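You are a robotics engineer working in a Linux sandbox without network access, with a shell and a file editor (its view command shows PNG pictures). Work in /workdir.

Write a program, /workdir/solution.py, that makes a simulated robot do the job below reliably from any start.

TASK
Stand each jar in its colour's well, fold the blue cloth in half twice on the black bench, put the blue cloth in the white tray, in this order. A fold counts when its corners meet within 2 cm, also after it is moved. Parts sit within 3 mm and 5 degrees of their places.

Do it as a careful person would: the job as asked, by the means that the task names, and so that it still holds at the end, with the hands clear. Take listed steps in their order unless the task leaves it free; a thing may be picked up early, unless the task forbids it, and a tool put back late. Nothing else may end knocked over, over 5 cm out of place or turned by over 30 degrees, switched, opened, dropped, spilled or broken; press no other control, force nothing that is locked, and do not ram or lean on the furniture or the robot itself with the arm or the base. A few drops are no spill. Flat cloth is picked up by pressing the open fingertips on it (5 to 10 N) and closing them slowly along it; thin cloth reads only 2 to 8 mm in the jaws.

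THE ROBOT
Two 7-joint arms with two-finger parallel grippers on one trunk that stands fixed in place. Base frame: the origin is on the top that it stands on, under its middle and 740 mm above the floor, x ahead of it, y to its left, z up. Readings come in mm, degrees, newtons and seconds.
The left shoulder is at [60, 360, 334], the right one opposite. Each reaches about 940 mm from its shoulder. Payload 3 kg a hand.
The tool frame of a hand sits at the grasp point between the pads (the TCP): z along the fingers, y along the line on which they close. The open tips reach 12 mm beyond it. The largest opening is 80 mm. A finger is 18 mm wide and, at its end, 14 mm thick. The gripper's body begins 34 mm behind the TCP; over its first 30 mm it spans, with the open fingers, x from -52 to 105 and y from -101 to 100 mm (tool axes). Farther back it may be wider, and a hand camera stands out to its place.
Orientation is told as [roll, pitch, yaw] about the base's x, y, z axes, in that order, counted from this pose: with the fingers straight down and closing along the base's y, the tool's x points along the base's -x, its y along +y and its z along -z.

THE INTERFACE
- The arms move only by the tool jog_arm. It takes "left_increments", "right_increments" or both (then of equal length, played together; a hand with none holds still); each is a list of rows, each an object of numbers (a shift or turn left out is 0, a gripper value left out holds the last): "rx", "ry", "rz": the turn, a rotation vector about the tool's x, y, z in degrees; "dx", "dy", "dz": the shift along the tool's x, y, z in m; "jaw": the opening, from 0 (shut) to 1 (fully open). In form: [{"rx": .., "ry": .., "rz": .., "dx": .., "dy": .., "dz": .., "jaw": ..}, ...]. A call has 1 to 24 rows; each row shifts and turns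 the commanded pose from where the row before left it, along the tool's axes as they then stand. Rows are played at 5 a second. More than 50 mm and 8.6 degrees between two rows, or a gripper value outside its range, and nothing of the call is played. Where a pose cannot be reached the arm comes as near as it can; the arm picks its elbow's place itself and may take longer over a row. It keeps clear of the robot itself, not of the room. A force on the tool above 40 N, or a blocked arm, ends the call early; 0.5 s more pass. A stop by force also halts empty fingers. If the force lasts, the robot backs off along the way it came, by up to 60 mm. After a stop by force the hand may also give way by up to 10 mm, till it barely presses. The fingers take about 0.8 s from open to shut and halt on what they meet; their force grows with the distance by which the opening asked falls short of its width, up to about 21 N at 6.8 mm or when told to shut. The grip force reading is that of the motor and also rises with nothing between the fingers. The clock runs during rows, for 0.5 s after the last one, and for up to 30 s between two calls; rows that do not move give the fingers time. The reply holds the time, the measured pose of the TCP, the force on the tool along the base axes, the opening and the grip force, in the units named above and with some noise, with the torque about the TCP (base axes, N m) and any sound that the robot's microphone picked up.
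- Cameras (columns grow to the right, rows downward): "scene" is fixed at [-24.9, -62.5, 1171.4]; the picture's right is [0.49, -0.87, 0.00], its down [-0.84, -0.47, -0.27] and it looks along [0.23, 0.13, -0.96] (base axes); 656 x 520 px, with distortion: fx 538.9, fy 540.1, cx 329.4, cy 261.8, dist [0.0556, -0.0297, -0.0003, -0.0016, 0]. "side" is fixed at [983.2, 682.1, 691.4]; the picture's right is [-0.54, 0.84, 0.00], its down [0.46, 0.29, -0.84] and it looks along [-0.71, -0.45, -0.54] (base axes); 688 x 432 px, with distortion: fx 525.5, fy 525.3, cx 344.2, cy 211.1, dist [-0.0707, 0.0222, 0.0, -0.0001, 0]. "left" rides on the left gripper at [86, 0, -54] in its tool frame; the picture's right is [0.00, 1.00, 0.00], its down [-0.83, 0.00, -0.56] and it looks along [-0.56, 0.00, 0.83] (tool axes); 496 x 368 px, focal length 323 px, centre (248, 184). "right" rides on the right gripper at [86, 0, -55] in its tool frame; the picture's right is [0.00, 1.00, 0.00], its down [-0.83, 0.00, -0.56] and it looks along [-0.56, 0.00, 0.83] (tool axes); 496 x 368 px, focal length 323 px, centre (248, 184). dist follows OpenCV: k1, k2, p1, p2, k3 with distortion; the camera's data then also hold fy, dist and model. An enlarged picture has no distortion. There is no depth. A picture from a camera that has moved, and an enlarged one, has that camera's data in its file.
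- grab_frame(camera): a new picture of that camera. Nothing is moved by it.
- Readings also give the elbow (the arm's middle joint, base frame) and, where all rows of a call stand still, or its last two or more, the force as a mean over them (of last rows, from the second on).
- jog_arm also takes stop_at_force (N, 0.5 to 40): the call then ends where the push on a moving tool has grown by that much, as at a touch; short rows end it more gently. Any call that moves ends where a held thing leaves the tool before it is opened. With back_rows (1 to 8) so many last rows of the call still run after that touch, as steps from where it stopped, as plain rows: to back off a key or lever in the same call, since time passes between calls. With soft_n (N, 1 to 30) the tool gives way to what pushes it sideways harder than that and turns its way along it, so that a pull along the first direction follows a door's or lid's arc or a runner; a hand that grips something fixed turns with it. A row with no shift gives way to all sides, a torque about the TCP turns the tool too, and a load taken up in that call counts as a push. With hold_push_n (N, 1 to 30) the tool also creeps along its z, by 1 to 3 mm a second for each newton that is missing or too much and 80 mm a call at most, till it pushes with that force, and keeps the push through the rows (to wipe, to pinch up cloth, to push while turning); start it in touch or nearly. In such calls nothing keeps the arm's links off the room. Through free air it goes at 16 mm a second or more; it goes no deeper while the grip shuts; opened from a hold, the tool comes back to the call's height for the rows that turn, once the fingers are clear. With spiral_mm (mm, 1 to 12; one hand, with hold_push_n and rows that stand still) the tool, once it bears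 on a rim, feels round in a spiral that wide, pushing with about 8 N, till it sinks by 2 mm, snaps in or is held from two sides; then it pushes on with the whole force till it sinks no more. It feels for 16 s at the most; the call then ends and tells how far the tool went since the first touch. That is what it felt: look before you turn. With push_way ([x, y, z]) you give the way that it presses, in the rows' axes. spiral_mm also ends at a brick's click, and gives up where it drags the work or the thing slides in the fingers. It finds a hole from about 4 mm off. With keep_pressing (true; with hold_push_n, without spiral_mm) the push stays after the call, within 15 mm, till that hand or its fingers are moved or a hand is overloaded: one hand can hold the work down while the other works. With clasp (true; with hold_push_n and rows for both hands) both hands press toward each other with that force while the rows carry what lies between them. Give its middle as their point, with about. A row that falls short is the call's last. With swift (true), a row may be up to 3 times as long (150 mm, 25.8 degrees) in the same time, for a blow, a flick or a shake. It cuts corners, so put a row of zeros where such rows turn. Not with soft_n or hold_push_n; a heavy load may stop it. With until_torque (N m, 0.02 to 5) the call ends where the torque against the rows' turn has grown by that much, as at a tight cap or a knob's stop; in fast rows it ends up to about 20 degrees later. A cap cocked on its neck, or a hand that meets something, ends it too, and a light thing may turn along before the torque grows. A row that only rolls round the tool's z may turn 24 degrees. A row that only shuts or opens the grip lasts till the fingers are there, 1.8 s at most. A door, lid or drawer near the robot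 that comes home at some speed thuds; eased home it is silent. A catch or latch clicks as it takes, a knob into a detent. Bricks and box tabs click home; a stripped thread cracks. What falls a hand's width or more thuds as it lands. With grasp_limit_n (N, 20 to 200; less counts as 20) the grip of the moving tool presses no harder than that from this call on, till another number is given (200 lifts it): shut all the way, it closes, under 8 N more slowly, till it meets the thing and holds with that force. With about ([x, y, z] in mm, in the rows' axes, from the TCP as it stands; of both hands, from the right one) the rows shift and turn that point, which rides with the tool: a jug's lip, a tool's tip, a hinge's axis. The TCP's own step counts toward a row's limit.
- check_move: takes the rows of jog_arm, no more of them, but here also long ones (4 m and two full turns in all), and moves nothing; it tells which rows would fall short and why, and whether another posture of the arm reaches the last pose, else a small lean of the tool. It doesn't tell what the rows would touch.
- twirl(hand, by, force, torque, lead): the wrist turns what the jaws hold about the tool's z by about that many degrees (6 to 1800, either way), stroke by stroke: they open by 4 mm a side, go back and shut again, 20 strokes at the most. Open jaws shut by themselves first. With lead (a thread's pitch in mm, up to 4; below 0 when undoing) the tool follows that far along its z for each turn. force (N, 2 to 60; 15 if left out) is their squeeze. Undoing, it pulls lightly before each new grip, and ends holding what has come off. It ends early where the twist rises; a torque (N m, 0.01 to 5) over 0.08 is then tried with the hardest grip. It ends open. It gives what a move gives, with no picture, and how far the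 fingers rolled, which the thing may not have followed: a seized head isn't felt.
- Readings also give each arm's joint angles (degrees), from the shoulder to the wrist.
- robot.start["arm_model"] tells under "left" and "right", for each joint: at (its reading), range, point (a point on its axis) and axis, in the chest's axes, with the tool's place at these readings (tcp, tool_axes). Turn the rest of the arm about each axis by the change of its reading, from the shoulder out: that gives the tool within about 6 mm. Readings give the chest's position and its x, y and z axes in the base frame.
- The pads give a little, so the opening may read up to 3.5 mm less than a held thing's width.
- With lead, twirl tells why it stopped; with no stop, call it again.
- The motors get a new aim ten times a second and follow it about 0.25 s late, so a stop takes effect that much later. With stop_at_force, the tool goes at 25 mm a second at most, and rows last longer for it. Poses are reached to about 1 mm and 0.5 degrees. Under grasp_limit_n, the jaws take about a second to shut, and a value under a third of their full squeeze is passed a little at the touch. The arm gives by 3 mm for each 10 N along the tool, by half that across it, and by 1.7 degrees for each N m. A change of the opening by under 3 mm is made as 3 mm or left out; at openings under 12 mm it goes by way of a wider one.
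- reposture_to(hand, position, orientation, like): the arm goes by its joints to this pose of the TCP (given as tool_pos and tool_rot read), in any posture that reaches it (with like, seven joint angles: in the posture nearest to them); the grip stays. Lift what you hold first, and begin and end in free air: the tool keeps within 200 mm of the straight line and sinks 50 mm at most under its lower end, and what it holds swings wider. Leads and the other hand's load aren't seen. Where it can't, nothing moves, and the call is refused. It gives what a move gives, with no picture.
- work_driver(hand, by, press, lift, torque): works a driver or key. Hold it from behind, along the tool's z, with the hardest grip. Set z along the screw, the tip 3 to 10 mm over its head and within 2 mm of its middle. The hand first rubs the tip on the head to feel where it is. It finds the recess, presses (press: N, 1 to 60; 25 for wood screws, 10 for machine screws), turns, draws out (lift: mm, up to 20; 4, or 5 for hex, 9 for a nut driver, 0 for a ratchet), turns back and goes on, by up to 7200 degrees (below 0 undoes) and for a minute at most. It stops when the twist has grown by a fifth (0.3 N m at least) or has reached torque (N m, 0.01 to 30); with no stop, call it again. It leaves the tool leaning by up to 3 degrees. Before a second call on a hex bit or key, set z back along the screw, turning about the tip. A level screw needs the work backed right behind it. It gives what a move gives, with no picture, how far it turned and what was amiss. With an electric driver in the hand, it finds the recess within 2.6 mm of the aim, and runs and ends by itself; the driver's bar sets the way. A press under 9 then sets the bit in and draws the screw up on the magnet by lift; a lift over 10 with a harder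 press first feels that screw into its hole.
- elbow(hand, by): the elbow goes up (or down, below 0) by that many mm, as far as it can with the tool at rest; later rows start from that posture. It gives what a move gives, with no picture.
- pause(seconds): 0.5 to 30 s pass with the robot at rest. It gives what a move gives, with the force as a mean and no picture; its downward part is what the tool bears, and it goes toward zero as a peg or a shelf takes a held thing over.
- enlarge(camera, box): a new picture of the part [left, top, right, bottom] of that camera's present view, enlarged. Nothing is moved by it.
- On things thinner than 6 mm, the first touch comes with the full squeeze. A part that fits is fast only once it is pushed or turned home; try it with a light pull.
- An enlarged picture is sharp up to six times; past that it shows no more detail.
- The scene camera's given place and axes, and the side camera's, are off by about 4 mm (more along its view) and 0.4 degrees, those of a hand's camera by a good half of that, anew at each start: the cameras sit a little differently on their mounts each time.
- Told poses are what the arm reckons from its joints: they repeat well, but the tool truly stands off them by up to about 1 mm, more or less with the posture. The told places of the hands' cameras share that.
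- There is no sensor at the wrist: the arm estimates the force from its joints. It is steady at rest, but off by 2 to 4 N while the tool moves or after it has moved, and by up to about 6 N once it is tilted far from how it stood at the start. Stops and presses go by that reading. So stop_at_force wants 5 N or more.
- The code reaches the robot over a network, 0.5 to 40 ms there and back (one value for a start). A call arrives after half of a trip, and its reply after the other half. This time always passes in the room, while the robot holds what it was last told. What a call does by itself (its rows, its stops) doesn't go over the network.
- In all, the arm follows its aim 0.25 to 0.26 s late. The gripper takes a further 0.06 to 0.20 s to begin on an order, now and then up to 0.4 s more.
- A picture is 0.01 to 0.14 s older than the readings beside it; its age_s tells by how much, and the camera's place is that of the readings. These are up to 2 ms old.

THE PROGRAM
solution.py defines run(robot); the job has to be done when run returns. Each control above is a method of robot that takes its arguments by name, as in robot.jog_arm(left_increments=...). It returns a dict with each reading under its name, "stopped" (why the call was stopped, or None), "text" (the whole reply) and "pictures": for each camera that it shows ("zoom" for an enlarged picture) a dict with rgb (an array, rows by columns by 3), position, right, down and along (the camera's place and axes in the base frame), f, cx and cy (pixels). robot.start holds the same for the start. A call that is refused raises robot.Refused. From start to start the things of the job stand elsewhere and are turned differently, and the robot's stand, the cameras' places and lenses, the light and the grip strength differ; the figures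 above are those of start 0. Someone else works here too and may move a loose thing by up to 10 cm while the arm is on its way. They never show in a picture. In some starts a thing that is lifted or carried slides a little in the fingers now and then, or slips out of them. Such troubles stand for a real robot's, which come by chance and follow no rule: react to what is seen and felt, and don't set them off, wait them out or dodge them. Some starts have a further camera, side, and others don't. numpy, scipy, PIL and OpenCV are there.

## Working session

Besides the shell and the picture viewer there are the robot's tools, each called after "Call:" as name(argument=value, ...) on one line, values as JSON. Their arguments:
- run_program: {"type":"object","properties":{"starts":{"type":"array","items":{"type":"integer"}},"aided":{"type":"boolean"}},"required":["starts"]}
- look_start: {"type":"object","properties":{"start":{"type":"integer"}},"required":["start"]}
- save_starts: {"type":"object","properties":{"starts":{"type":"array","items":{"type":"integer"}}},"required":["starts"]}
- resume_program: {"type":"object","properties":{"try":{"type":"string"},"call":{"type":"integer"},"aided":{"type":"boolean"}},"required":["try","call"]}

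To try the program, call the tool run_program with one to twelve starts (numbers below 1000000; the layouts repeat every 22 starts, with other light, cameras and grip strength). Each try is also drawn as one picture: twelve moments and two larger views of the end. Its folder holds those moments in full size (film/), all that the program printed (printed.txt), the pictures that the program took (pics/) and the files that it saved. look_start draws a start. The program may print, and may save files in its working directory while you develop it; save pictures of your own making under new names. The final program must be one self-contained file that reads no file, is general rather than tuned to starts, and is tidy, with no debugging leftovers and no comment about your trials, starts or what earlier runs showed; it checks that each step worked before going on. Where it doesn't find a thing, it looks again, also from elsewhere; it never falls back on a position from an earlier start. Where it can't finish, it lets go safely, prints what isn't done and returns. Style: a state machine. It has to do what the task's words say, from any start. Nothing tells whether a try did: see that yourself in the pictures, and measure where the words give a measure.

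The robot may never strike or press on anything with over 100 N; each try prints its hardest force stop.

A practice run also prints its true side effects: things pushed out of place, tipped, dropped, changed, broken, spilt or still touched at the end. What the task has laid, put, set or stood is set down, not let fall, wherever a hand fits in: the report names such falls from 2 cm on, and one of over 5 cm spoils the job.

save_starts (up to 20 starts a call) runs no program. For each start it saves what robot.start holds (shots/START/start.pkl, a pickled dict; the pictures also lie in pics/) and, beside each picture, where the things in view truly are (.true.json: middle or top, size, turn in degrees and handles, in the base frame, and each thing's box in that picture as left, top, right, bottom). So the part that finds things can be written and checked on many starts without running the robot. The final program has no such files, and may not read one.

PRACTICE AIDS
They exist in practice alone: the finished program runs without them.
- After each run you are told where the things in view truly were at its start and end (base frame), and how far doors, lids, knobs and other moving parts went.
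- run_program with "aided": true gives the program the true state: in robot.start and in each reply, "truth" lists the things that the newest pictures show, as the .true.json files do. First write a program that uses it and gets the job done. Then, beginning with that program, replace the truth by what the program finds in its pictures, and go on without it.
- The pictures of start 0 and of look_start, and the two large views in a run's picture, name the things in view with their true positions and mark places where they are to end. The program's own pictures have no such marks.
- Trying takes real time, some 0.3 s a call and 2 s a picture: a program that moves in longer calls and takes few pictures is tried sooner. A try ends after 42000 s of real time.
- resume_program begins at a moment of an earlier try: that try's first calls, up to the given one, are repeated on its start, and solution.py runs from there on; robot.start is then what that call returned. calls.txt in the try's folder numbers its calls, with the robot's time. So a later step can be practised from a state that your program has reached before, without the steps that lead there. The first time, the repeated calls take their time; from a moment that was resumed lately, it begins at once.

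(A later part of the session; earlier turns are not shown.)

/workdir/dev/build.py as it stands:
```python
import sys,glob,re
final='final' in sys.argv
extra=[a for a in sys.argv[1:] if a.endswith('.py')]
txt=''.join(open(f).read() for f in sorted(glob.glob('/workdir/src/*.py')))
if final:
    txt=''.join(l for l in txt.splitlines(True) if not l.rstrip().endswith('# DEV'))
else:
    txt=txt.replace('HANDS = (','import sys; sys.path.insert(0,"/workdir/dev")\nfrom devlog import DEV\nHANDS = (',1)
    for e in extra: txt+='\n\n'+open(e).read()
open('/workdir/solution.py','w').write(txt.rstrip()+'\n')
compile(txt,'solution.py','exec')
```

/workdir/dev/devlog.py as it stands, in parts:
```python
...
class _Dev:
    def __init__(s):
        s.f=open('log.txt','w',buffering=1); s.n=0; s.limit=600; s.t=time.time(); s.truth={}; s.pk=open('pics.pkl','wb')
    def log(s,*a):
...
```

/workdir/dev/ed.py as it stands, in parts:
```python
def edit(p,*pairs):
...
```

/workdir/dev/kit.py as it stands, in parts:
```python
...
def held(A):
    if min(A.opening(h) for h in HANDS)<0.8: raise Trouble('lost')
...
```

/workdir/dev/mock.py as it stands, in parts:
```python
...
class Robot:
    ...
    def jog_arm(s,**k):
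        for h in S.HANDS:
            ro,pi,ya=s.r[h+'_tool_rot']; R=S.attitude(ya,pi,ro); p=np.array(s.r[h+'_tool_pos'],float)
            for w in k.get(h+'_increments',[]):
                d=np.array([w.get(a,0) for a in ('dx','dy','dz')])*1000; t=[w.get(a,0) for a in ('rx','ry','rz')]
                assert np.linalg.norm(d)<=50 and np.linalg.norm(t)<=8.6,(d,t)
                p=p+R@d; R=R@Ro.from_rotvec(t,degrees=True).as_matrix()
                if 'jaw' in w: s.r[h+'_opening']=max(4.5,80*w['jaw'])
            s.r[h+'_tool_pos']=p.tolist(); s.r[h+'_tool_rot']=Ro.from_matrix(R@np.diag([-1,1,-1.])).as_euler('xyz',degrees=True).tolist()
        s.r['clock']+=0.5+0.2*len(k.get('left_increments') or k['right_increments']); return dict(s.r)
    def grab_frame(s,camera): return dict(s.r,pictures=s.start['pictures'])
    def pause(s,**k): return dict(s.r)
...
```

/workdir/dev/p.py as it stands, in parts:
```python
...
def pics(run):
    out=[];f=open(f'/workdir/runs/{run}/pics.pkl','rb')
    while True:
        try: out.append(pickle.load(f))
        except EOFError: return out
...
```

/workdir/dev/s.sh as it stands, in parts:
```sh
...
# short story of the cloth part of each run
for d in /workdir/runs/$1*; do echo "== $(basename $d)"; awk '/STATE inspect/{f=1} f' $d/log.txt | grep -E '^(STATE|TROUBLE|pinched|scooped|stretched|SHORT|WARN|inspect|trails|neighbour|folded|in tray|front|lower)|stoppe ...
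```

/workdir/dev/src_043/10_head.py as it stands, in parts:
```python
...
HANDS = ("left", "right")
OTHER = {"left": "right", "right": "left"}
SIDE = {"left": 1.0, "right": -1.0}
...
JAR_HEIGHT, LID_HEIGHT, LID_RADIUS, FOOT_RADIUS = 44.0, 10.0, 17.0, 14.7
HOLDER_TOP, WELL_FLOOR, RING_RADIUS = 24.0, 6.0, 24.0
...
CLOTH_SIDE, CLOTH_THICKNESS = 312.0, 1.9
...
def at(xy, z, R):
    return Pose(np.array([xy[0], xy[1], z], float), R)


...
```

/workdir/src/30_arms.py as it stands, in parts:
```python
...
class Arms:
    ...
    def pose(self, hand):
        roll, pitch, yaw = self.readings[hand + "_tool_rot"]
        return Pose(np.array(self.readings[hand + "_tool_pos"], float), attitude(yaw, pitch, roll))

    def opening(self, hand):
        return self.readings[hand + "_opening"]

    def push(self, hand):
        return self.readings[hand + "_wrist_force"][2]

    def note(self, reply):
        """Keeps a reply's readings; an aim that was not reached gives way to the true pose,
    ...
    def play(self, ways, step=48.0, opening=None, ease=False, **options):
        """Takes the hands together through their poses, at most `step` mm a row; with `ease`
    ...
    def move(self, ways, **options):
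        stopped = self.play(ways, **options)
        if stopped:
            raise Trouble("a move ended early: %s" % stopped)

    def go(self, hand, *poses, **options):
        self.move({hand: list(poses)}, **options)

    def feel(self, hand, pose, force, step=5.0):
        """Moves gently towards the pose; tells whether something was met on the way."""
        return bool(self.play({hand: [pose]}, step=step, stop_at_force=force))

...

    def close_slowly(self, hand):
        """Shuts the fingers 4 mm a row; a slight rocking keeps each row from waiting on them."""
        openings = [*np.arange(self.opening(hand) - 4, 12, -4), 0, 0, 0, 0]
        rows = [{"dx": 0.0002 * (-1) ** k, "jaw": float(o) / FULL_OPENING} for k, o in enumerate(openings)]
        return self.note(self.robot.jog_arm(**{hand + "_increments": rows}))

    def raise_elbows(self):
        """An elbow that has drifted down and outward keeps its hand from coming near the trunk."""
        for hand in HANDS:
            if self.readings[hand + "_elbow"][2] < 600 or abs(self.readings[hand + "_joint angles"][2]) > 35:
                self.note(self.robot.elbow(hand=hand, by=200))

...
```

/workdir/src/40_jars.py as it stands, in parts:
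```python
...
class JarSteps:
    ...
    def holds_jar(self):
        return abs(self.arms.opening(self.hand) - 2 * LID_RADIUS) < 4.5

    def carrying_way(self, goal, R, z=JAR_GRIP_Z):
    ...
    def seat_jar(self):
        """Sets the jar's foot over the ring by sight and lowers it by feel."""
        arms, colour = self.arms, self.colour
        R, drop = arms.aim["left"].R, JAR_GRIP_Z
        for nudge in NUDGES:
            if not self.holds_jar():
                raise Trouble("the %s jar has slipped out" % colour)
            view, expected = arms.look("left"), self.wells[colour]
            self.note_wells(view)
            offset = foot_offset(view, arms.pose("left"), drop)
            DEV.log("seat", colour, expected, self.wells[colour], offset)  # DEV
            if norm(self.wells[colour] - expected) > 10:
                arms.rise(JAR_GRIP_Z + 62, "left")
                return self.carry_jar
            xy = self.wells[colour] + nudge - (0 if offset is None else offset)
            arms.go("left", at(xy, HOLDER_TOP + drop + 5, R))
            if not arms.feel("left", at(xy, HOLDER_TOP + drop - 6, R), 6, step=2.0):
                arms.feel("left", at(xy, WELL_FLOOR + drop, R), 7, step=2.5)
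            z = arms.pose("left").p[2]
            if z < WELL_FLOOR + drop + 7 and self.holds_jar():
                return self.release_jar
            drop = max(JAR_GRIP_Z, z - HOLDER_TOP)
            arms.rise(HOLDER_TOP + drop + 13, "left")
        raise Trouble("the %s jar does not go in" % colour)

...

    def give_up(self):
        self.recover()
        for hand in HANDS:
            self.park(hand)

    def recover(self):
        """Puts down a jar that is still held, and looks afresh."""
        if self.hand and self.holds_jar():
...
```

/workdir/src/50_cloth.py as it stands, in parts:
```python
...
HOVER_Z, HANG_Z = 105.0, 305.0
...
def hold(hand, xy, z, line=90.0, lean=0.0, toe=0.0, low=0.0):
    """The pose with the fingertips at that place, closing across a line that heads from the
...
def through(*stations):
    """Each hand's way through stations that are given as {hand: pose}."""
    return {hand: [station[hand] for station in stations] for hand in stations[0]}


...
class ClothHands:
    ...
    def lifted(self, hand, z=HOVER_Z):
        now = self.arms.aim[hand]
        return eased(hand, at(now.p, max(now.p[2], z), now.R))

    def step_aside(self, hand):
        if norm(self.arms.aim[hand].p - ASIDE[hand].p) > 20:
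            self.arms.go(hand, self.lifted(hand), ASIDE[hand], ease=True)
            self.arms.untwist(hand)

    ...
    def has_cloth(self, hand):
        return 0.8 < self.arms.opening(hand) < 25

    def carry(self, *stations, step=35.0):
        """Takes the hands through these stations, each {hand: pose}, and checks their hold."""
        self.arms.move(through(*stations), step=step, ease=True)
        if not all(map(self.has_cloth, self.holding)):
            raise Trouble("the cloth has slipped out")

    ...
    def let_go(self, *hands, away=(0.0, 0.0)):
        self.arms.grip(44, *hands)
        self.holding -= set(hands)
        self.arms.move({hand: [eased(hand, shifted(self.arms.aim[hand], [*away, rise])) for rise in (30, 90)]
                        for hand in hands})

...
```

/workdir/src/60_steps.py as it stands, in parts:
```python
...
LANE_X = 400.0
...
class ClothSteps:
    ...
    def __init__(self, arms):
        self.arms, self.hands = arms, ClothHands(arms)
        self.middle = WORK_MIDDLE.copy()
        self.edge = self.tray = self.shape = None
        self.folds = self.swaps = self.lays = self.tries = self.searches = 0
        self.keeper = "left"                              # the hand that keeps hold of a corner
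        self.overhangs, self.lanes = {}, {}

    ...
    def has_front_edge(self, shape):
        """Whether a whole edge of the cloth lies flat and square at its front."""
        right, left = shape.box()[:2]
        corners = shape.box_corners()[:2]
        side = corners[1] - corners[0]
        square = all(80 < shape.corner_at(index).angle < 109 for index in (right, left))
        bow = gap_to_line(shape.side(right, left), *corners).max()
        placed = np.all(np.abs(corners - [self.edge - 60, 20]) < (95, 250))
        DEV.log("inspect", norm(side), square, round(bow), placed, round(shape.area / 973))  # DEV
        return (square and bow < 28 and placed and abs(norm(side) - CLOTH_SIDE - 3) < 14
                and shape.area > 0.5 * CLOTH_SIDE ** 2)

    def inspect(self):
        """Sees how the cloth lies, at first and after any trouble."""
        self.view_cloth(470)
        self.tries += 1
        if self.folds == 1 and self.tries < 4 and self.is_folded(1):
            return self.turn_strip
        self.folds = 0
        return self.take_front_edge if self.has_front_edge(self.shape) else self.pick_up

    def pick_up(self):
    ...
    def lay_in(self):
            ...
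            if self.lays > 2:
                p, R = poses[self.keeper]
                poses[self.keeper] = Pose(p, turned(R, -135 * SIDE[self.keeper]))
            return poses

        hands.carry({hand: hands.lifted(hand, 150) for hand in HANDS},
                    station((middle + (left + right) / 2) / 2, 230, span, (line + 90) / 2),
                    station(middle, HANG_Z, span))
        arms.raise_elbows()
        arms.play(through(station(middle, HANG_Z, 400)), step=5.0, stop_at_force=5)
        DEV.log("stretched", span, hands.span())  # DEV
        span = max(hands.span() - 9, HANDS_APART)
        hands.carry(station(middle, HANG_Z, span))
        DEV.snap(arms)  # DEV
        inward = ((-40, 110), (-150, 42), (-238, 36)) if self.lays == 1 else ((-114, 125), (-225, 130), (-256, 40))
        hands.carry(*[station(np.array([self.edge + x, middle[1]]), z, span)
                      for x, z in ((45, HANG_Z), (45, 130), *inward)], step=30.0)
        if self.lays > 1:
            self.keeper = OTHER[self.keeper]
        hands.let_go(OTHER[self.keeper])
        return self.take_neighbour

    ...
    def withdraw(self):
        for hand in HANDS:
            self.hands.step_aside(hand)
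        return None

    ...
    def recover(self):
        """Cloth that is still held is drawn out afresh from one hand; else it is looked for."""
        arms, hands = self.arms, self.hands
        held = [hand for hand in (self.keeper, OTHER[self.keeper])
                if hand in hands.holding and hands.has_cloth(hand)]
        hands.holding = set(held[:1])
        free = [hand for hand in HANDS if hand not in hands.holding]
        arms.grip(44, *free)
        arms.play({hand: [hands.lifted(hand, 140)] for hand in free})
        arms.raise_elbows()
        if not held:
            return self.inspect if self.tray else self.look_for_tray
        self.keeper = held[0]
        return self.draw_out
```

Call:
resume_program(try="045_start45", call=70)

```text
start 45: the program ran to its end; ended at 76 s after 12 calls; force stops 0; side effects: pk coarse is still touched; picture: runs/048_start45/film.png
truly, at the start (base frame, mm): rough paste jar middle [262.0, -353.0, 22.0], turned -29.0 degrees; coarse paste jar middle [475.0, -121.0, 22.0], turned -122.0 degrees; medium paste jar middle [258.0, 77.0, 22.0], turned -80.0 degrees; fine paste jar middle [428.0, -6.0, 22.0], turned 133.0 degrees; blue cloth middle [354.0, 192.0, 21.0], its own corners [[333.0, 72.0, 1.0], [316.0, 199.0, 1.0], [420.0, 287.0, 1.0], [416.0, 233.0, 49.0]], 22% lying open; black bench top [150.0, 200.0, 0.0], turned 90.0 degrees; tray top [295.0, 574.0, 4.0], turned 59.0 degrees; white tray middle [295.0, 574.0, 15.0], turned 59.0 degrees
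truly, at the end (base frame, mm): rough paste jar middle [196.0, -210.0, 28.0], turned -43.0 degrees; coarse paste jar middle [195.0, -150.0, 28.0], turned -137.0 degrees; medium paste jar middle [258.0, 77.0, 22.0], turned -80.0 degrees; fine paste jar middle [196.0, -30.0, 28.0], turned 118.0 degrees; blue cloth middle [354.0, 192.0, 21.0], its own corners [[333.0, 72.0, 1.0], [316.0, 199.0, 1.0], [420.0, 287.0, 1.0], [416.0, 233.0, 49.0]], 22% lying open; black bench top [150.0, 200.0, 0.0], turned 90.0 degrees; tray top [295.0, 574.0, 4.0], turned 59.0 degrees; paste holder middle [200.0, -120.0, 12.0], turned 90.0 degrees
```

```bash
cd /workdir; sed 's/ R \[.*o[0-9.]* q\[[^]]*\]//' runs/048_start45/log.txt | cut -c1-260 | head -24
```

```text
[0.2, -1.1, -1.6] 24.2 [196.2, -151.1, 75.7] [27.8, 33.1, 44.2, 128.5, -42.3, 34.0, -15.8]
  pic 0 left
seat red [ 195.8 -150.3] [ 196.1 -150. ] [0.1 0.2]
  t65.4 (137s) L [196,-150,66][0,0,-120] F[0,1,-2] o32.8 q[29,34,42,128,-44,33,-15] 
  t67.3 (8s) L [196,-150,59][0,0,-120] F[0,0,-1] o32.8 q[30,35,42,128,-45,32,-14] stopped in row 6 (left hand): the force on the tool changed by as much as was asked; the commanded pose now lies on the row's line, as far along as the tool got
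  t68.2 (3s) L [196,-150,76][0,0,-120] F[2,0,-3] o32.8 q[28,33,44,129,-43,34,-15] 
  pic 1 left
seat red [ 196.1 -150. ] [ 196.1 -150.2] [0.3 0.5]
  t69.0 (3s) L [196,-151,67][0,0,-120] F[2,-1,-2] o32.8 q[29,34,43,128,-43,33,-15] 
  t70.9 (6s) L [196,-151,60][0,0,-120] F[1,-2,-1] o32.8 q[30,35,42,128,-44,33,-14] stopped in row 6 (left hand): the force on the tool changed by as much as was asked; the commanded pose now lies on the row's line, as far along as the tool got
  t71.6 (3s) L [196,-151,74][0,0,-120] F[1,-2,-3] o32.8 q[28,33,44,128,-42,34,-16] 
  pic 2 left
seat red [ 196.1 -150.2] [ 196.1 -149.9] [0.2 0.3]
  t72.4 (3s) L [194,-149,67][0,0,-120] F[1,-1,-2] o32.8 q[29,34,43,128,-43,33,-15] 
  t74.1 (5s) L [195,-150,57][0,0,-120] F[3,-1,0] o32.8 q[30,35,41,128,-45,32,-14] 
  t75.7 (5s) L [195,-150,45][0,0,-120] F[4,-3,0] o32.8 q[32,37,39,127,-46,31,-13] 
clock: 75.7
left_tool_pos: [195.2, -150.0, 44.8]
left_tool_rot: [-0.1, -0.1, -119.8]
left_wrist_force: [3.9, -2.6, 0.0]
left_ft_torque: [0.31, -0.09, -0.08]
left_opening: 32.8
left_gripper_force: 23.8
left_joint angles: [31.6, 36.6, 39.4, 127.4, -46.3, 31.3, -12.9]
```

```bash
cd /workdir; grep -h '^slid' runs/04[0-4]*/log.txt | tr -d '[],' | awk '{printf "%.0f/%.0f ",$2,$3}'; echo; for d in runs/04[0-4]* runs/03[5-9]*; do grep -h -B3 'STATE take_front_edge' $d/log.txt 2>/dev/null | grep '^inspect' | awk -v d=$(basename $d) '{printf "%s:%s ",d,$NF}'; done; echo; grep -n "" runs/045_start44/calls.txt | sed -n 195,235p | awk '{printf "%s:%s:%s ", $1,$2,substr($4,1,3)}'; python3 - <<'E'
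import re
L=open('/workdir/runs/043_start3/log.txt').read().splitlines()
for i,l in enumerate(L):
    if l.startswith('slid'):
        for k in (i-3,i-2,i-1): print(re.sub(r' q\[[^]]*\]','',L[k])[:150])
        print()
E
```

```text
6/3 4/4 5/0 6/2 3/-0 5/6 3/4 4/-0 2/-1 6/4 8/5 16/5 8/2 4/2 4/3 7/2 1/-2 2/-1 5/5 6/9 7/4 5/0 5/0 4/5 4/4 -0/4 2/2 1/1 4/6 8/3 3/6 0/0 1/-0 3/6 1/7 2/-0 -1/-2 6/1 8/6 7/5 5/-1 1/-1 7/5 17/3 4/-1 3/-1 9/4 5/3 4/0 2/0 
043_start12:80 043_start13:75 043_start14:85 043_start15:73 043_start17:78 043_start18:82 043_start3:80 043_start4:75 043_start5:81 043_start6:75 043_start8:81 038_start1:68 038_start10:70 038_start11:67 038_start7:87 038_start9:89 038_start9:80 
195:195:312.1:jog 196:196:314.0:jog 197:197:316.2:jog 198:198:317.4:jog 199:199:320.2:jog 200:200:323.7:jog 201:201:323.8:gra 202:202:327.9:jog 203:203:329.1:jog 204:204:330.0:jog 205:205:335.5:jog 206:206:336.7:jog 207:207:339.4:jog 208:208:343.1:jog 209:209:343.1:gra 210:210:346.9:jog 211:211:346.9:gra 212:212:347.9:jog 213:213:349.5:jog 214:214:350.2:jog 215:215:351.4:jog 216:216:352.1:jog 217:217:356.2:jog 218:218:357.7:jog 219:219:361.4:jog 220:220:365.6:jog 221:221:369.5:jog 222:222:369.5:gra 223:223:372.3:jog 224:224:372.3:gra 225:225:373.3:jog 226:226:375.1:jog 227:227:375.8:jog 228:228:379.8:jog 229:229:380.8:jog 230:230:384.5:jog 231:231:387.4:jog 232:232:388.9:jog 233:233:393.7:jog 234:234:395.0:jog 235:235:396.2:jog   t232.0 (11s) L [424,107,27][0,0,-98] F[0,-1,1] o30.2 R [388,-152,26][0,0,82] F[0,-1,1] o29.9 
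  t233.2 (7s) L [424,106,14][0,0,-98] F[0,0,5] o30.2 R [389,-152,14][0,0,82] F[-1,-2,11] o30.1 
  t234.3 (10s) L [406,100,14][0,0,-90] F[1,0,4] o30.2 R [406,-161,14][0,0,90] F[-2,0,6] o29.9 

  t246.3 (13s) L [412,101,26][0,0,-91] F[2,0,0] o30.2 R [406,-162,25][0,0,88] F[-2,0,1] o29.9 
  t247.4 (8s) L [413,101,14][0,0,-91] F[-3,4,22] o30.4 R [405,-160,14][0,0,88] F[0,-1,3] o29.9 
  t250.9 (37s) L [491,99,14][0,0,-90] F[-2,1,8] o30.2 R [491,-162,14][0,0,90] F[-2,-1,3] o29.9 

  t294.4 (6s) L [427,127,15][0,0,-92] F[-1,0,4] o69.8 R [421,-96,16][0,0,88] F[0,-1,3] o70.1 
  t299.7 (54s) L [304,129,15][0,0,-30] F[1,0,2] o69.6 R [497,15,16][0,0,149] F[0,-3,6] o70.1 
  t303.2 (40s) L [271,105,15][0,0,0] F[0,3,3] o69.6 R [496,105,16][0,0,-180] F[1,-1,6] o70.1 

  t319.0 (10s) L [463,105,28][0,0,-90] F[-2,0,1] o30.2 R [521,-479,358][0,0,90] F[-1,-1,0] o70.1 
  t320.1 (8s) L [464,104,15][0,0,-90] F[-1,0,2] o30.2 R [521,-479,358][0,0,90] F[-1,-1,0] o70.1 
  t321.8 (17s) L [486,104,15][0,0,-90] F[-2,0,0] o30.2 R [521,-479,358][0,0,90] F[-1,-1,0] o70.1 

  t371.5 (9s) L [439,99,30][0,0,-90] F[1,0,0] o30.1 R [521,-479,360][0,0,90] F[0,-1,0] o15.5 
  t372.6 (5s) L [441,101,17][0,0,-90] F[2,0,-1] o29.9 R [521,-479,360][0,0,90] F[0,-1,0] o15.5 
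  t374.9 (28s) L [489,102,17][0,0,-90] F[-1,2,1] o29.9 R [521,-479,360][0,0,90] F[0,-1,0] o15.5 
```

```bash
cd /workdir; cat > /tmp/gf.py <<'E'
import pickle,glob,numpy as np
A=[]
for f in sorted(glob.glob('/workdir/runs/04[0-4]*/pics.pkl')):
    with open(f,'rb') as h:
        while True:
            try: d=pickle.load(h)
            except Exception: break
            for s in ('left','right'): A.append((d['read'][s+'_opening'],d['read'][s+'_gripper_force']))
A=np.array(A)
for lo,hi in ((0,.8),(.8,2),(2,4),(4,10),(10,25),(29.5,38.5)):
    m=(A[:,0]>lo)&(A[:,0]<=hi); print(lo,hi,m.sum(),np.percentile(A[m,1],[0,5,50,100]).round(1) if m.any() else '', np.unique(A[m&(A[:,1]<8),0].round()))
E
python3 /tmp/gf.py
```

```text
0 0.8 0  []
0.8 2 150 [ 6.7 27.7 32.1 40.5] [2.]
2 4 273 [ 5.6 27.6 32.2 40.8] [2. 3.]
4 10 22 [ 2.9  7.  31.5 40.3] [6.]
10 25 78 [ 0.   0.   0.1 36.1] [15. 16.]
29.5 38.5 81 [ 0.  27.4 32.3 41.3] [30.]
```

```bash
cd /workdir; cat > /tmp/gf.py <<'E'
import pickle,glob,numpy as np
for f in sorted(glob.glob('/workdir/runs/04[0-4]*/pics.pkl')+glob.glob('/workdir/runs/03[5-9]*/pics.pkl')):
    with open(f,'rb') as h:
        n=0
        while True:
            try: d=pickle.load(h)
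            except Exception: break
            for s in ('left','right'):
                o,g=d['read'][s+'_opening'],d['read'][s+'_gripper_force']
                if o<12 and g<20: print(f.split('/')[3],n,d['cam'],s,o,g,d['read']['clock'],np.round(d['read'][s+'_tool_pos']))
            n+=1
E
python3 /tmp/gf.py
```

```text
038_start1 31 right left 5.0 4.1 140.9 [402. 266.  58.]
038_start1 47 side right 2.3 4.5 326.1 [ 454. -128.  317.]
038_start1 48 left right 2.3 4.7 337.7 [ 307. -128.   52.]
038_start10 31 right left 3.8 7.7 126.7 [399. 265.  57.]
038_start11 29 right left 4.7 5.0 130.8 [399. 265.  57.]
038_start3 43 side left 3.8 5.7 293.4 [452. 155. 317.]
038_start4 57 left right 2.5 10.0 446.3 [ 399. -264.   56.]
038_start5 30 right left 4.9 5.4 134.1 [400. 265.  57.]
038_start6 30 right left 4.5 4.5 130.1 [400. 265.  56.]
038_start6 32 left right 4.2 4.3 164.0 [ 399. -263.   56.]
038_start6 34 right left 6.3 11.6 199.0 [402. 264.  56.]
038_start6 43 side right 2.4 3.7 323.8 [ 454. -119.  317.]
038_start6 44 left right 2.4 3.5 335.7 [ 308. -120.   52.]
038_start6 49 side left 3.5 4.4 402.4 [454. 171. 317.]
038_start6 54 left right 3.1 4.7 482.5 [ 400. -264.   58.]
038_start6 55 left right 3.1 4.1 484.5 [ 400. -264.   58.]
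038_start6 56 side right 3.1 4.5 504.7 [ 455. -110.  317.]
038_start8 32 right left 4.5 5.3 141.5 [402. 265.  58.]
038_start8 34 left right 4.5 4.9 175.7 [ 400. -265.   57.]
038_start8 47 side right 2.9 9.7 324.5 [ 455. -110.  316.]
038_start8 48 left right 2.9 9.5 335.2 [ 307. -110.   52.]
038_start8 49 left right 2.9 9.4 352.8 [ 400. -264.   56.]
038_start8 50 left right 2.9 9.7 355.8 [ 400. -264.   56.]
038_start8 51 left right 2.9 9.0 366.5 [ 400. -264.   56.]
038_start8 52 left right 2.9 9.4 367.6 [ 400. -264.   56.]
038_start8 53 side right 2.9 9.9 383.1 [ 455. -125.  317.]
038_start8 54 left right 2.9 9.4 393.6 [ 293. -125.   47.]
038_start8 55 left right 2.9 9.1 397.5 [ 293. -125.   47.]
038_start8 56 side right 2.9 9.3 415.8 [455. -98. 317.]
042_start2 4 scene left 6.8 19.6 118.7 [324. 381. 512.]
042_start2 5 right left 4.4 10.8 130.8 [400. 264.  57.]
043_start14 54 right left 6.4 2.9 230.3 [401. 264.  58.]
043_start17 31 right left 1.9 7.4 133.6 [399. 265.  57.]
043_start17 32 right left 1.9 7.2 135.6 [399. 265.  57.]
043_start17 33 side left 1.9 7.2 155.6 [454. 184. 317.]
043_start17 34 right left 1.9 6.7 165.2 [291. 184.  49.]
043_start17 35 right left 1.9 7.0 167.5 [291. 184.  49.]
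043_start18 57 side left 2.2 7.4 357.4 [454. 142. 317.]
043_start18 58 right left 2.2 7.3 367.7 [273. 143.  52.]
043_start3 35 side right 2.6 7.3 173.0 [ 454. -120.  317.]
043_start3 36 left right 2.6 7.8 183.9 [ 272. -119.   52.]
043_start3 37 left right 2.6 7.8 186.9 [ 272. -119.   52.]
043_start3 38 side right 2.2 6.8 202.9 [ 453. -118.  317.]
043_start4 32 left right 6.5 6.8 159.1 [ 402. -265.   57.]
043_start4 41 side right 2.2 5.6 253.0 [ 454. -125.  317.]
043_start4 42 left right 2.2 5.7 264.7 [ 274. -124.   52.]
043_start4 43 left right 2.2 5.9 268.7 [ 274. -124.   52.]
043_start6 30 right left 6.6 13.8 134.4 [403. 263.  54.]
```

```bash
cd /workdir; sh() { awk -v a=$2 -v b=$3 '/^  t[0-9]/{t=substr($1,2)+0} t>=a&&t<=b' runs/$1/log.txt | sed 's/ q\[[^]]*\]//g; s/the force on the tool//; s/; the commanded.*//' | cut -c1-190; echo; }; sh 043_start17 108 134; sh 043_start14 205 231; sh 043_start3 150 174
```

```text
  t111.8 (16s) L [310,144,106][0,0,-140] F[-1,2,2] o45.8 R [519,-480,360][0,0,90] F[-1,-1,1] o60.0 
  pic 30 left
  t112.9 (7s) L [311,144,34][0,0,-139] F[0,1,1] o45.8 R [519,-481,360][0,0,90] F[0,-1,1] o60.0 
  t114.8 (20s) L [310,143,16][0,0,-139] F[0,1,5] o45.9 R [519,-480,360][0,0,90] F[0,-1,1] o60.0 stopped in row 5 (left hand):  changed by as much as was asked
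  t115.5 (8s) L [310,144,16][0,0,-139] F[0,2,7] o45.8 R [519,-480,360][0,0,90] F[0,-1,1] o60.0 
  t120.1 (52s) L [310,144,18][0,0,-139] F[0,1,12] o9.2 R [519,-480,360][0,0,90] F[0,-2,0] o60.0 
  t121.0 (11s) L [310,145,39][0,0,-139] F[0,0,1] o1.9 R [519,-480,360][0,0,90] F[0,-2,0] o60.0 
pinched left [309.7 143.1  14.2] -139 9.2 1.9
STATE draw_out
  t124.8 (35s) L [400,-172,431][0,0,-90] F[-1,0,0] o1.9 R [519,-481,360][0,0,90] F[0,-1,-1] o60.0 
  t126.7 (16s) L [401,-172,431][0,0,-90] F[-1,2,0] o1.9 R [519,-480,360][0,0,90] F[0,-1,0] o60.0 
untwisted left [55.3, 13.1, 2.4, 86.7, -0.7, 80.4, -32.0] [57.39939983966344, 0, 0, 135, 0, 45, -32.40007656342177]
  t130.6 (36s) L [400,266,57][0,0,-90] F[0,1,2] o1.9 R [519,-480,360][0,0,90] F[1,-1,-1] o60.0 
STATE take_tail
  t133.6 (26s) L [399,265,57][0,0,-90] F[0,2,1] o1.9 R [401,-58,249][0,18,90] F[0,0,1] o80.0 
  pic 31 right [[415, 226, 46], [430, 61, 2], [352, -118, 5], [431, 63, 1]] 57.0 0.39
trails 384.766117477202

  t205.4 (9s) L [279,137,15][0,0,-103] F[-1,-1,6] o55.7 R [521,-479,360][0,0,90] F[1,2,2] o60.2 
  t215.2 (75s) L [279,137,15][0,0,-103] F[0,-1,7] o7.0 R [521,-479,360][0,0,90] F[1,2,2] o60.2 
  t216.1 (10s) L [279,138,39][0,0,-103] F[-1,0,0] o6.4 R [521,-479,360][0,0,90] F[1,2,2] o60.2 
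pinched left [279.3 136.4  14.3] -103 7.0 6.4
STATE draw_out
  t220.3 (40s) L [401,-170,433][0,0,-90] F[-1,1,-1] o6.4 R [521,-479,360][0,0,90] F[2,2,1] o60.2 
  t222.3 (19s) L [401,-171,433][0,0,-90] F[-1,1,-2] o6.4 R [521,-479,360][0,0,90] F[2,3,2] o60.2 
untwisted left [55.4, 12.8, 2.3, 87.0, -0.8, 80.4, -32.3] [57.319445256636605, 0, 0, 135, 0, 45, -32.680554743363395]
  t226.4 (41s) L [400,265,58][0,0,-90] F[-1,0,0] o6.4 R [521,-479,360][0,0,90] F[2,2,1] o60.2 
STATE take_tail
  t230.3 (32s) L [401,264,58][0,0,-90] F[-2,0,0] o6.4 R [401,-60,247][0,18,90] F[1,2,0] o80.0 
  pic 54 right [[407, 249, 31], [451, 210, 37], [378, 141, 5], [510, 251, 1]] 77.0 0.21
trails 122.83680729138386

  t151.4 (15s) L [291,134,47][0,0,-90] F[1,2,0] o2.6 R [291,-117,47][0,0,90] F[-1,-1,-1] o43.8 
  t152.7 (14s) L [291,134,47][0,0,-90] F[1,1,0] o2.6 R [290,-117,137][0,0,90] F[-1,0,0] o43.8 
STATE take_neighbour
  t155.7 (29s) L [291,134,47][0,0,-90] F[1,2,0] o2.6 R [418,-42,324][0,18,90] F[0,0,1] o79.8 
  pic 33 right [[285, 93, 33], [507, 7, 2], [349, -170, 7], [391, 20, 4]] 66.0 0.52
inspect 269.54140063047254 False 17 False 56
neighbour [505.4   7.3] 249.00261002330456
  t159.0 (32s) L [291,134,47][0,0,-90] F[1,2,0] o2.6 R [480,-3,106][0,0,141] F[-1,0,0] o45.9 
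  pic 34 right
  t160.0 (10s) L [291,134,47][0,0,-90] F[1,2,0] o2.6 R [480,-2,34][0,0,141] F[0,-2,0] o45.9 
  t161.5 (16s) L [291,134,47][0,0,-90] F[1,2,0] o2.6 R [481,-1,15][0,0,141] F[-1,-2,5] o46.1 
  t162.2 (6s) L [291,134,47][0,0,-90] F[1,2,0] o2.6 R [481,-1,15][0,0,141] F[-2,-2,6] o46.1 
  t166.1 (39s) L [291,134,47][0,0,-90] F[1,2,0] o2.6 R [481,-1,15][0,0,141] F[-1,-2,8] o12.2 
  t167.5 (14s) L [291,134,47][0,0,-90] F[1,2,0] o2.6 R [480,-2,38][0,0,141] F[0,0,-1] o2.7 
pinched right [479.8  -1.7  12.3] 141 12.2 2.7
STATE lay_in
  t170.6 (41s) L [454,122,316][0,0,-90] F[-1,0,-1] o2.6 R [453,-107,317][0,0,90] F[0,-1,-1] o2.6 
  t172.3 (18s) L [454,140,317][0,0,-90] F[0,-3,0] o2.6 R [453,-124,316][0,0,90] F[0,3,0] o2.6 stopped in row 6 (left hand):  changed by as much as was asked
stretched 227.33789080469063 263.60189680652906
  t173.0 (7s) L [453,136,317][0,0,-90] F[0,-1,0] o2.6 R [454,-120,317][0,0,90] F[-1,1,0] o2.6 
  pic 35 side [[445, 99, 306], [470, -110, 281], [445, -30, 32], [370, 78, 181]] 339.0 0.16
```

```bash
cd /workdir; cut -c1-220 runs/046_start55/printed.txt | tail -8; grep -E ' (124\.8|126\.7|130\.6) s' runs/043_start17/calls.txt; grep -E ' (170\.6|172\.3|173\.0) s' runs/043_start3/calls.txt
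cat > dev/x10.py <<'E'
def run(robot):
    def show(tag, r): print(tag, r["clock"], {k: r[k] for k in r if k.endswith(("opening", "gripper_force"))}, [(t["top_z"]) for t in r.get("truth", []) if "cloth" in t["name"]])
    show("start", robot.start)
    show("pause", robot.pause(seconds=0.5))
    hands = [h for h in HANDS if robot.start[h + "_opening"] < 10]
    show("shut", robot.jog_arm(**{h + "_increments": [{"jaw": 0, "dx": 0.001}, {"dx": -0.001}] for h in hands}))
    show("pause", robot.pause(seconds=0.5))
    show("pause", robot.pause(seconds=1.0))
    show("look", robot.grab_frame(camera="scene"))
E
python3 dev/build.py dev/x10.py
```

```text
right joints allow a turn about the tool's z of: [190.0, -190.0]
chest position: [0.0, 0.0, 334.0]
chest axes: [[1.0, 0.0, 0.0], [0.0, 1.0, 0.0], [0.0, 0.0, 1.0]]
{'left_opening': 1.0, 'left_gripper_force': 0.1, 'right_opening': 2.3, 'right_gripper_force': 35.0}
{'left_opening': 1.0, 'left_gripper_force': 0.0, 'right_opening': 2.3, 'right_gripper_force': 35.2}
{'left_opening': 1.0, 'left_gripper_force': 0.0, 'right_opening': 2.3, 'right_gripper_force': 34.8}
{'left_opening': 1.0, 'left_gripper_force': 0.0, 'right_opening': 2.3, 'right_gripper_force': 34.8}
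{'left_opening': 1.0, 'left_gripper_force': 0.0, 'right_opening': 2.3, 'right_gripper_force': 35.2}
113 124.8 s jog_arm
114 126.7 s reposture_to
115 130.6 s jog_arm
136 170.6 s jog_arm
137 172.3 s jog_arm
138 173.0 s jog_arm
139 173.0 s grab_frame
```

Call:
resume_program(try="043_start17", call=114, aided=true)

```text
start 17: the program crashed; ended at 131 s after 5 calls; force stops 0; side effects: pk cloth is still touched; picture: runs/049_start17/film.png
truly, at the start (base frame, mm): rough paste jar middle [376.0, 93.0, 22.0], turned -125.0 degrees; coarse paste jar middle [195.0, 70.0, 22.0], turned -62.0 degrees; medium paste jar middle [426.0, -190.0, 22.0], turned 175.0 degrees; fine paste jar middle [379.0, 12.0, 22.0], turned 1.0 degrees; blue cloth middle [348.0, 245.0, 23.0], its own corners [[324.0, 113.0, 1.0], [315.0, 251.0, 1.0], [412.0, 333.0, 1.0], [346.0, 311.0, 60.0]], 20% lying open; black bench top [150.0, 200.0, 0.0], turned 90.0 degrees; tray top [224.0, 579.0, 4.0], turned 117.0 degrees; white tray middle [224.0, 579.0, 15.0], turned 117.0 degrees
truly, at the end (base frame, mm): rough paste jar middle [196.0, -210.0, 28.0], turned -154.0 degrees; coarse paste jar middle [197.0, -150.0, 28.0], turned -77.0 degrees; medium paste jar middle [197.0, -90.0, 28.0], turned 160.0 degrees; fine paste jar middle [197.0, -30.0, 28.0], turned -15.0 degrees; blue cloth middle [400.0, -189.0, 218.0], its own corners [[415.0, -211.0, 413.0], [445.0, -161.0, 185.0], [355.0, -174.0, 21.0], [413.0, -121.0, 127.0]], 11% lying open; black bench top [150.0, 200.0, 0.0], turned 90.0 degrees; tray top [224.0, 579.0, 4.0], turned 117.0 degrees
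start 126.7 {'left_opening': 1.9, 'left_gripper_force': 7.0, 'right_opening': 60.0, 'right_gripper_force': 0.1} [430.0]
pause 127.7 {'left_opening': 1.9, 'left_gripper_force': 7.2, 'right_opening': 60.0, 'right_gripper_force': 0.0} [429.0]
shut 128.6 {'left_opening': 1.9, 'left_gripper_force': 6.9, 'right_opening': 60.0, 'right_gripper_force': 0.1} [429.0]
pause 129.6 {'left_opening': 1.9, 'left_gripper_force': 6.6, 'right_opening': 60.0, 'right_gripper_force': 0.1} [429.0]
pause 131.1 {'left_opening': 1.9, 'left_gripper_force': 7.5, 'right_opening': 60.0, 'right_gripper_force': 0.1} [429.0]
Traceback (most recent call last):
  File "solution.py", line 1646, in run
    show("look", robot.grab_frame(camera="scene"))
    ~~~~^^^^^^^^^^^^^^^^^^^^^^^^^^^^^^^^^^^^^^^^^^
  File "solution.py", line 1639, in show
    def show(tag, r): print(tag, r["clock"], {k: r[k] for k in r if k.endswith(("opening", "gripper_force"))}, [(t["top_z"]) for t in r.get("truth", []) if "cloth" in t["name"]])
                                 ~^^^^^^^^^
KeyError: 'clock'
```

Call:
resume_program(try="043_start3", call=137, aided=true)

```text
start 3: the program crashed; ended at 177 s after 5 calls; force stops 0; side effects: pk cloth is still touched; picture: runs/050_start3/film.png
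truly, at the start (base frame, mm): rough paste jar middle [371.0, -95.0, 22.0], turned -80.0 degrees; coarse paste jar middle [446.0, -146.0, 22.0], turned 13.0 degrees; medium paste jar middle [338.0, -217.0, 22.0], turned 34.0 degrees; fine paste jar middle [271.0, 12.0, 22.0], turned -176.0 degrees; blue cloth middle [297.0, 198.0, 22.0], its own corners [[275.0, 81.0, 1.0], [271.0, 218.0, 1.0], [353.0, 297.0, 1.0], [248.0, 239.0, 26.0]], 19% lying open; black bench top [150.0, 200.0, 0.0], turned 90.0 degrees; tray top [331.0, 557.0, 4.0], turned 84.0 degrees; white tray middle [331.0, 557.0, 15.0], turned 84.0 degrees
truly, at the end (base frame, mm): rough paste jar middle [196.0, -210.0, 28.0], turned -94.0 degrees; coarse paste jar middle [196.0, -150.0, 28.0], turned -2.0 degrees; medium paste jar middle [195.0, -90.0, 28.0], turned 19.0 degrees; fine paste jar middle [195.0, -30.0, 28.0], turned -161.0 degrees; blue cloth middle [440.0, 38.0, 229.0], its own corners [[446.0, 102.0, 307.0], [471.0, -113.0, 282.0], [445.0, -31.0, 36.0], [384.0, 70.0, 180.0]], 17% lying open; black bench top [150.0, 200.0, 0.0], turned 90.0 degrees; tray top [331.0, 557.0, 4.0], turned 84.0 degrees; paste holder middle [200.0, -120.0, 12.0], turned 90.0 degrees
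start 172.3 {'left_opening': 2.6, 'left_gripper_force': 33.9, 'right_opening': 2.6, 'right_gripper_force': 7.9} [339.0]
pause 173.3 {'left_opening': 2.6, 'left_gripper_force': 34.3, 'right_opening': 2.6, 'right_gripper_force': 7.3} [339.0]
shut 174.2 {'left_opening': 2.6, 'left_gripper_force': 33.7, 'right_opening': 2.6, 'right_gripper_force': 7.9} [339.0]
pause 175.2 {'left_opening': 2.6, 'left_gripper_force': 34.1, 'right_opening': 2.6, 'right_gripper_force': 8.1} [339.0]
pause 176.7 {'left_opening': 2.6, 'left_gripper_force': 33.6, 'right_opening': 2.6, 'right_gripper_force': 7.5} [339.0]
Traceback (most recent call last):
  File "solution.py", line 1646, in run
    show("look", robot.grab_frame(camera="scene"))
    ~~~~^^^^^^^^^^^^^^^^^^^^^^^^^^^^^^^^^^^^^^^^^^
  File "solution.py", line 1639, in show
    def show(tag, r): print(tag, r["clock"], {k: r[k] for k in r if k.endswith(("opening", "gripper_force"))}, [(t["top_z"]) for t in r.get("truth", []) if "cloth" in t["name"]])
                                 ~^^^^^^^^^
KeyError: 'clock'
```

```bash
cd /workdir; cat > dev/x10.py <<'E'
def run(robot):
    def show(tag, r): print(tag, r["clock"], [r[k] for k in r if k.endswith(("opening", "gripper_force"))], [(t["top_z"]) for t in r.get("truth", []) if "cloth" in t["name"]], [l for l in r["text"].splitlines() if not l.startswith(("left", "right", "chest", "clock"))][:3])
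    show("start", robot.start)
    hands = [h for h in HANDS if robot.start[h + "_opening"] < 10 and robot.start[h + "_gripper_force"] < 15]
    show("only", robot.jog_arm(**{h + "_increments": [{"jaw": 0}] for h in hands}))
    show("lim200", robot.jog_arm(grasp_limit_n=200, **{h + "_increments": [{"jaw": 0, "dx": 0.001}, {"dx": -0.001}] for h in hands}))
    show("lim20", robot.jog_arm(grasp_limit_n=20, **{h + "_increments": [{"jaw": 0, "dx": 0.001}, {"dx": -0.001}] for h in hands}))
    show("pause", robot.pause(seconds=1.0))
    show("lim200", robot.jog_arm(grasp_limit_n=200, **{h + "_increments": [{"jaw": 0, "dx": 0.001}, {"dx": -0.001}] for h in hands}))
    show("pause", robot.pause(seconds=1.0))
E
python3 dev/build.py dev/x10.py
```

```text
(no output)
```

Call:
resume_program(try="043_start3", call=137, aided=true)

```text
start 3: the program ran to its end; ended at 179 s after 6 calls; force stops 0; side effects: pk cloth is still touched; picture: runs/051_start3/film.png
truly, at the start (base frame, mm): rough paste jar middle [371.0, -95.0, 22.0], turned -80.0 degrees; coarse paste jar middle [446.0, -146.0, 22.0], turned 13.0 degrees; medium paste jar middle [338.0, -217.0, 22.0], turned 34.0 degrees; fine paste jar middle [271.0, 12.0, 22.0], turned -176.0 degrees; blue cloth middle [297.0, 198.0, 22.0], its own corners [[275.0, 81.0, 1.0], [271.0, 218.0, 1.0], [353.0, 297.0, 1.0], [248.0, 239.0, 26.0]], 19% lying open; black bench top [150.0, 200.0, 0.0], turned 90.0 degrees; tray top [331.0, 557.0, 4.0], turned 84.0 degrees; white tray middle [331.0, 557.0, 15.0], turned 84.0 degrees
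truly, at the end (base frame, mm): rough paste jar middle [196.0, -210.0, 28.0], turned -94.0 degrees; coarse paste jar middle [196.0, -150.0, 28.0], turned -2.0 degrees; medium paste jar middle [195.0, -90.0, 28.0], turned 19.0 degrees; fine paste jar middle [195.0, -30.0, 28.0], turned -161.0 degrees; blue cloth middle [440.0, 38.0, 229.0], its own corners [[446.0, 102.0, 307.0], [471.0, -113.0, 282.0], [444.0, -31.0, 35.0], [382.0, 72.0, 180.0]], 16% lying open; black bench top [150.0, 200.0, 0.0], turned 90.0 degrees; tray top [331.0, 557.0, 4.0], turned 84.0 degrees; paste holder middle [200.0, -120.0, 12.0], turned 90.0 degrees
start 172.3 [2.6, 33.9, 2.6, 7.9] [339.0] ["stopped in row 6 (left hand): the force on the tool changed by as much as was asked; the commanded pose now lies on the row's line, as far along as the tool got"]
only 173.0 [2.6, 34.3, 2.6, 7.3] [339.0] []
lim200 173.9 [2.6, 33.7, 2.6, 7.4] [339.0] []
lim20 175.3 [2.6, 34.3, 2.2, 20.9] [339.0] []
pause 176.8 [2.6, 34.1, 2.2, 21.1] [339.0] []
lim200 177.7 [2.6, 34.4, 1.9, 33.7] [339.0] []
pause 179.2 [2.6, 34.0, 1.9, 33.9] [339.0] []
```

```bash
cd /workdir; python3 - <<'E'
import sys; sys.path.insert(0,'dev'); from ed import edit
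edit('30_arms.py',
('''    def push(self, hand):
''','''    def squeeze(self, hand):
        return self.readings[hand + "_gripper_force"]

    def push(self, hand):
'''),
('''    def close_slowly(self, hand):
''','''    def tighten(self, hand):
        """A stop by force or a change of posture can leave the fingers slack on something thin.
        Shutting them under a force limit, and then lifting it, restores their full squeeze."""
        rows = {hand + "_increments": [{"jaw": 0, "dx": 0.001}, {"dx": -0.001}]}
        for limit in (20, 200):
            self.note(self.robot.jog_arm(**rows, grasp_limit_n=limit))
        DEV.log("tightened", hand, self.opening(hand), self.squeeze(hand))  # DEV

    def close_slowly(self, hand):
'''))
edit('50_cloth.py',
('''        return 0.8 < self.arms.opening(hand) < 25
''','''        return 0.8 < self.arms.opening(hand) < 25 and self.arms.squeeze(hand) > 1
'''),
('''        self.arms.move(through(*stations), step=step, ease=True)
        if not all''','''        for hand in self.holding:
            if self.arms.squeeze(hand) < 15:
                self.arms.tighten(hand)
        self.arms.move(through(*stations), step=step, ease=True)
        if not all'''))
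edit('40_jars.py',
('''        return abs(self.arms.opening(self.hand) - 2 * LID_RADIUS) < 4.5
''','''        return abs(self.arms.opening(self.hand) - 2 * LID_RADIUS) < 4.5 and self.arms.squeeze(self.hand) > 1
'''),
('''            arms.go("left", at(xy, HOLDER_TOP + drop + 5, R))
            if not arms.feel("left", at(xy, HOLDER_TOP + drop - 6, R), 6, step=2.0):
                arms.feel("left", at(xy, WELL_FLOOR + drop, R), 7, step=2.5)
            z = arms.pose("left").p[2]
            if z < WELL_FLOOR''','''            arms.go("left", at(xy, HOLDER_TOP + drop + 5, R))
            for depth, force in ((HOLDER_TOP - 6, 6), (WELL_FLOOR, 7), (WELL_FLOOR, 9)):
                arms.feel("left", at(xy, depth + drop, R), force, step=2.2)
                z = arms.pose("left").p[2]
                if not WELL_FLOOR + 3 < z - drop < HOLDER_TOP - 1.5:
                    break
            if z < WELL_FLOOR'''),
('''        """Sets the jar's foot over the ring by sight and lowers it by feel."""
''','''        """Sets the jar's foot over the ring by sight and lowers it by feel. A touch on the rim
        means another spot is tried; once the foot is past the rim, it goes on down."""
'''))
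edit('60_steps.py',
('''        self.folds = self.swaps = self.lays = self.tries = self.searches = 0
''','''        self.folds = self.swaps = self.lays = self.tries = self.searches = self.setbacks = 0
'''),
('''shape.area > 0.5 * CLOTH_SIDE ** 2)''','''shape.area > 0.62 * CLOTH_SIDE ** 2)'''),
('''        return self.take_front_edge if self.has_front_edge(self.shape) else self.pick_up
''','''        return self.take_front_edge if self.tries < 3 and self.has_front_edge(self.shape) else self.pick_up
'''),
('''    def give_up(self):
        """Lowers what is held onto the bench and takes the hands away."""
        for hand in list(self.hands.holding):
            self.arms.play({hand: [hold(hand, (LANE_X, 120 * SIDE[hand]), 40)]}, step=20.0, ease=True)
            self.hands.let_go(hand)
        self.withdraw()
''','''    def put_down(self):
        """Lowers what is held onto the bench and lets go of it."""
        for hand in list(self.hands.holding):
            self.middle = np.array([LANE_X - 30, 120 * SIDE[hand]])
            way = [self.hands.lifted(hand, 170), hold(hand, self.middle, HANG_Z + 100), hold(hand, self.middle, 40)]
            self.arms.play({hand: way}, step=25.0, ease=True)
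            self.hands.let_go(hand)

    def give_up(self):
        self.recover()
        self.put_down()
        self.withdraw()
'''),
('''        """Cloth that is still held is drawn out afresh from one hand; else it is looked for."""
        arms, hands = self.arms, self.hands
''','''        """Cloth that is still held is drawn out afresh from one hand; else it is looked for.
        Every third time it is put down first, lest the same hold fail again and again."""
        arms, hands = self.arms, self.hands
        self.setbacks += 1
'''),
('''        arms.raise_elbows()
        if not held:
''','''        arms.raise_elbows()
        if held and self.setbacks % 3 == 0:
            hands.step_aside(OTHER[held[0]])
            self.put_down()
        if not hands.holding:
'''))
E
sed -i "s/if 'jaw' in w: s.r\[h+'_opening'\]=max(4.5,80\*w\['jaw'\])/if 'jaw' in w: s.r[h+'_opening']=max(4.5,80*w['jaw']); s.r[h+'_gripper_force']=30.*(w['jaw']==0)/" dev/mock.py; python3 dev/build.py && python3 dev/mock.py && grep -c STATE /tmp/mk/log.txt; sed -n '/def put_down/,/^# ---/p' src/60_steps.py
```

```text
11
    def put_down(self):
        """Lowers what is held onto the bench and lets go of it."""
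        for hand in list(self.hands.holding):
            self.middle = np.array([LANE_X - 30, 120 * SIDE[hand]])
            way = [self.hands.lifted(hand, 170), hold(hand, self.middle, HANG_Z + 100), hold(hand, self.middle, 40)]
            self.arms.play({hand: way}, step=25.0, ease=True)
            self.hands.let_go(hand)

    def give_up(self):
        self.recover()
        self.put_down()
        self.withdraw()

    def recover(self):
        """Cloth that is still held is drawn out afresh from one hand; else it is looked for.
        Every third time it is put down first, lest the same hold fail again and again."""
        arms, hands = self.arms, self.hands
        self.setbacks += 1
        held = [hand for hand in (self.keeper, OTHER[self.keeper])
                if hand in hands.holding and hands.has_cloth(hand)]
        hands.holding = set(held[:1])
        free = [hand for hand in HANDS if hand not in hands.holding]
        arms.grip(44, *free)
        arms.play({hand: [hands.lifted(hand, 140)] for hand in free})
        arms.raise_elbows()
        if held and self.setbacks % 3 == 0:
            hands.step_aside(OTHER[held[0]])
            self.put_down()
        if not hands.holding:
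            return self.inspect if self.tray else self.look_for_tray
        self.keeper = held[0]
        return self.draw_out
```

```bash
cd /workdir; sed -i 's/s.limit=600/s.limit=1100/' dev/devlog.py; python3 dev/build.py
```

```text
(no output)
```

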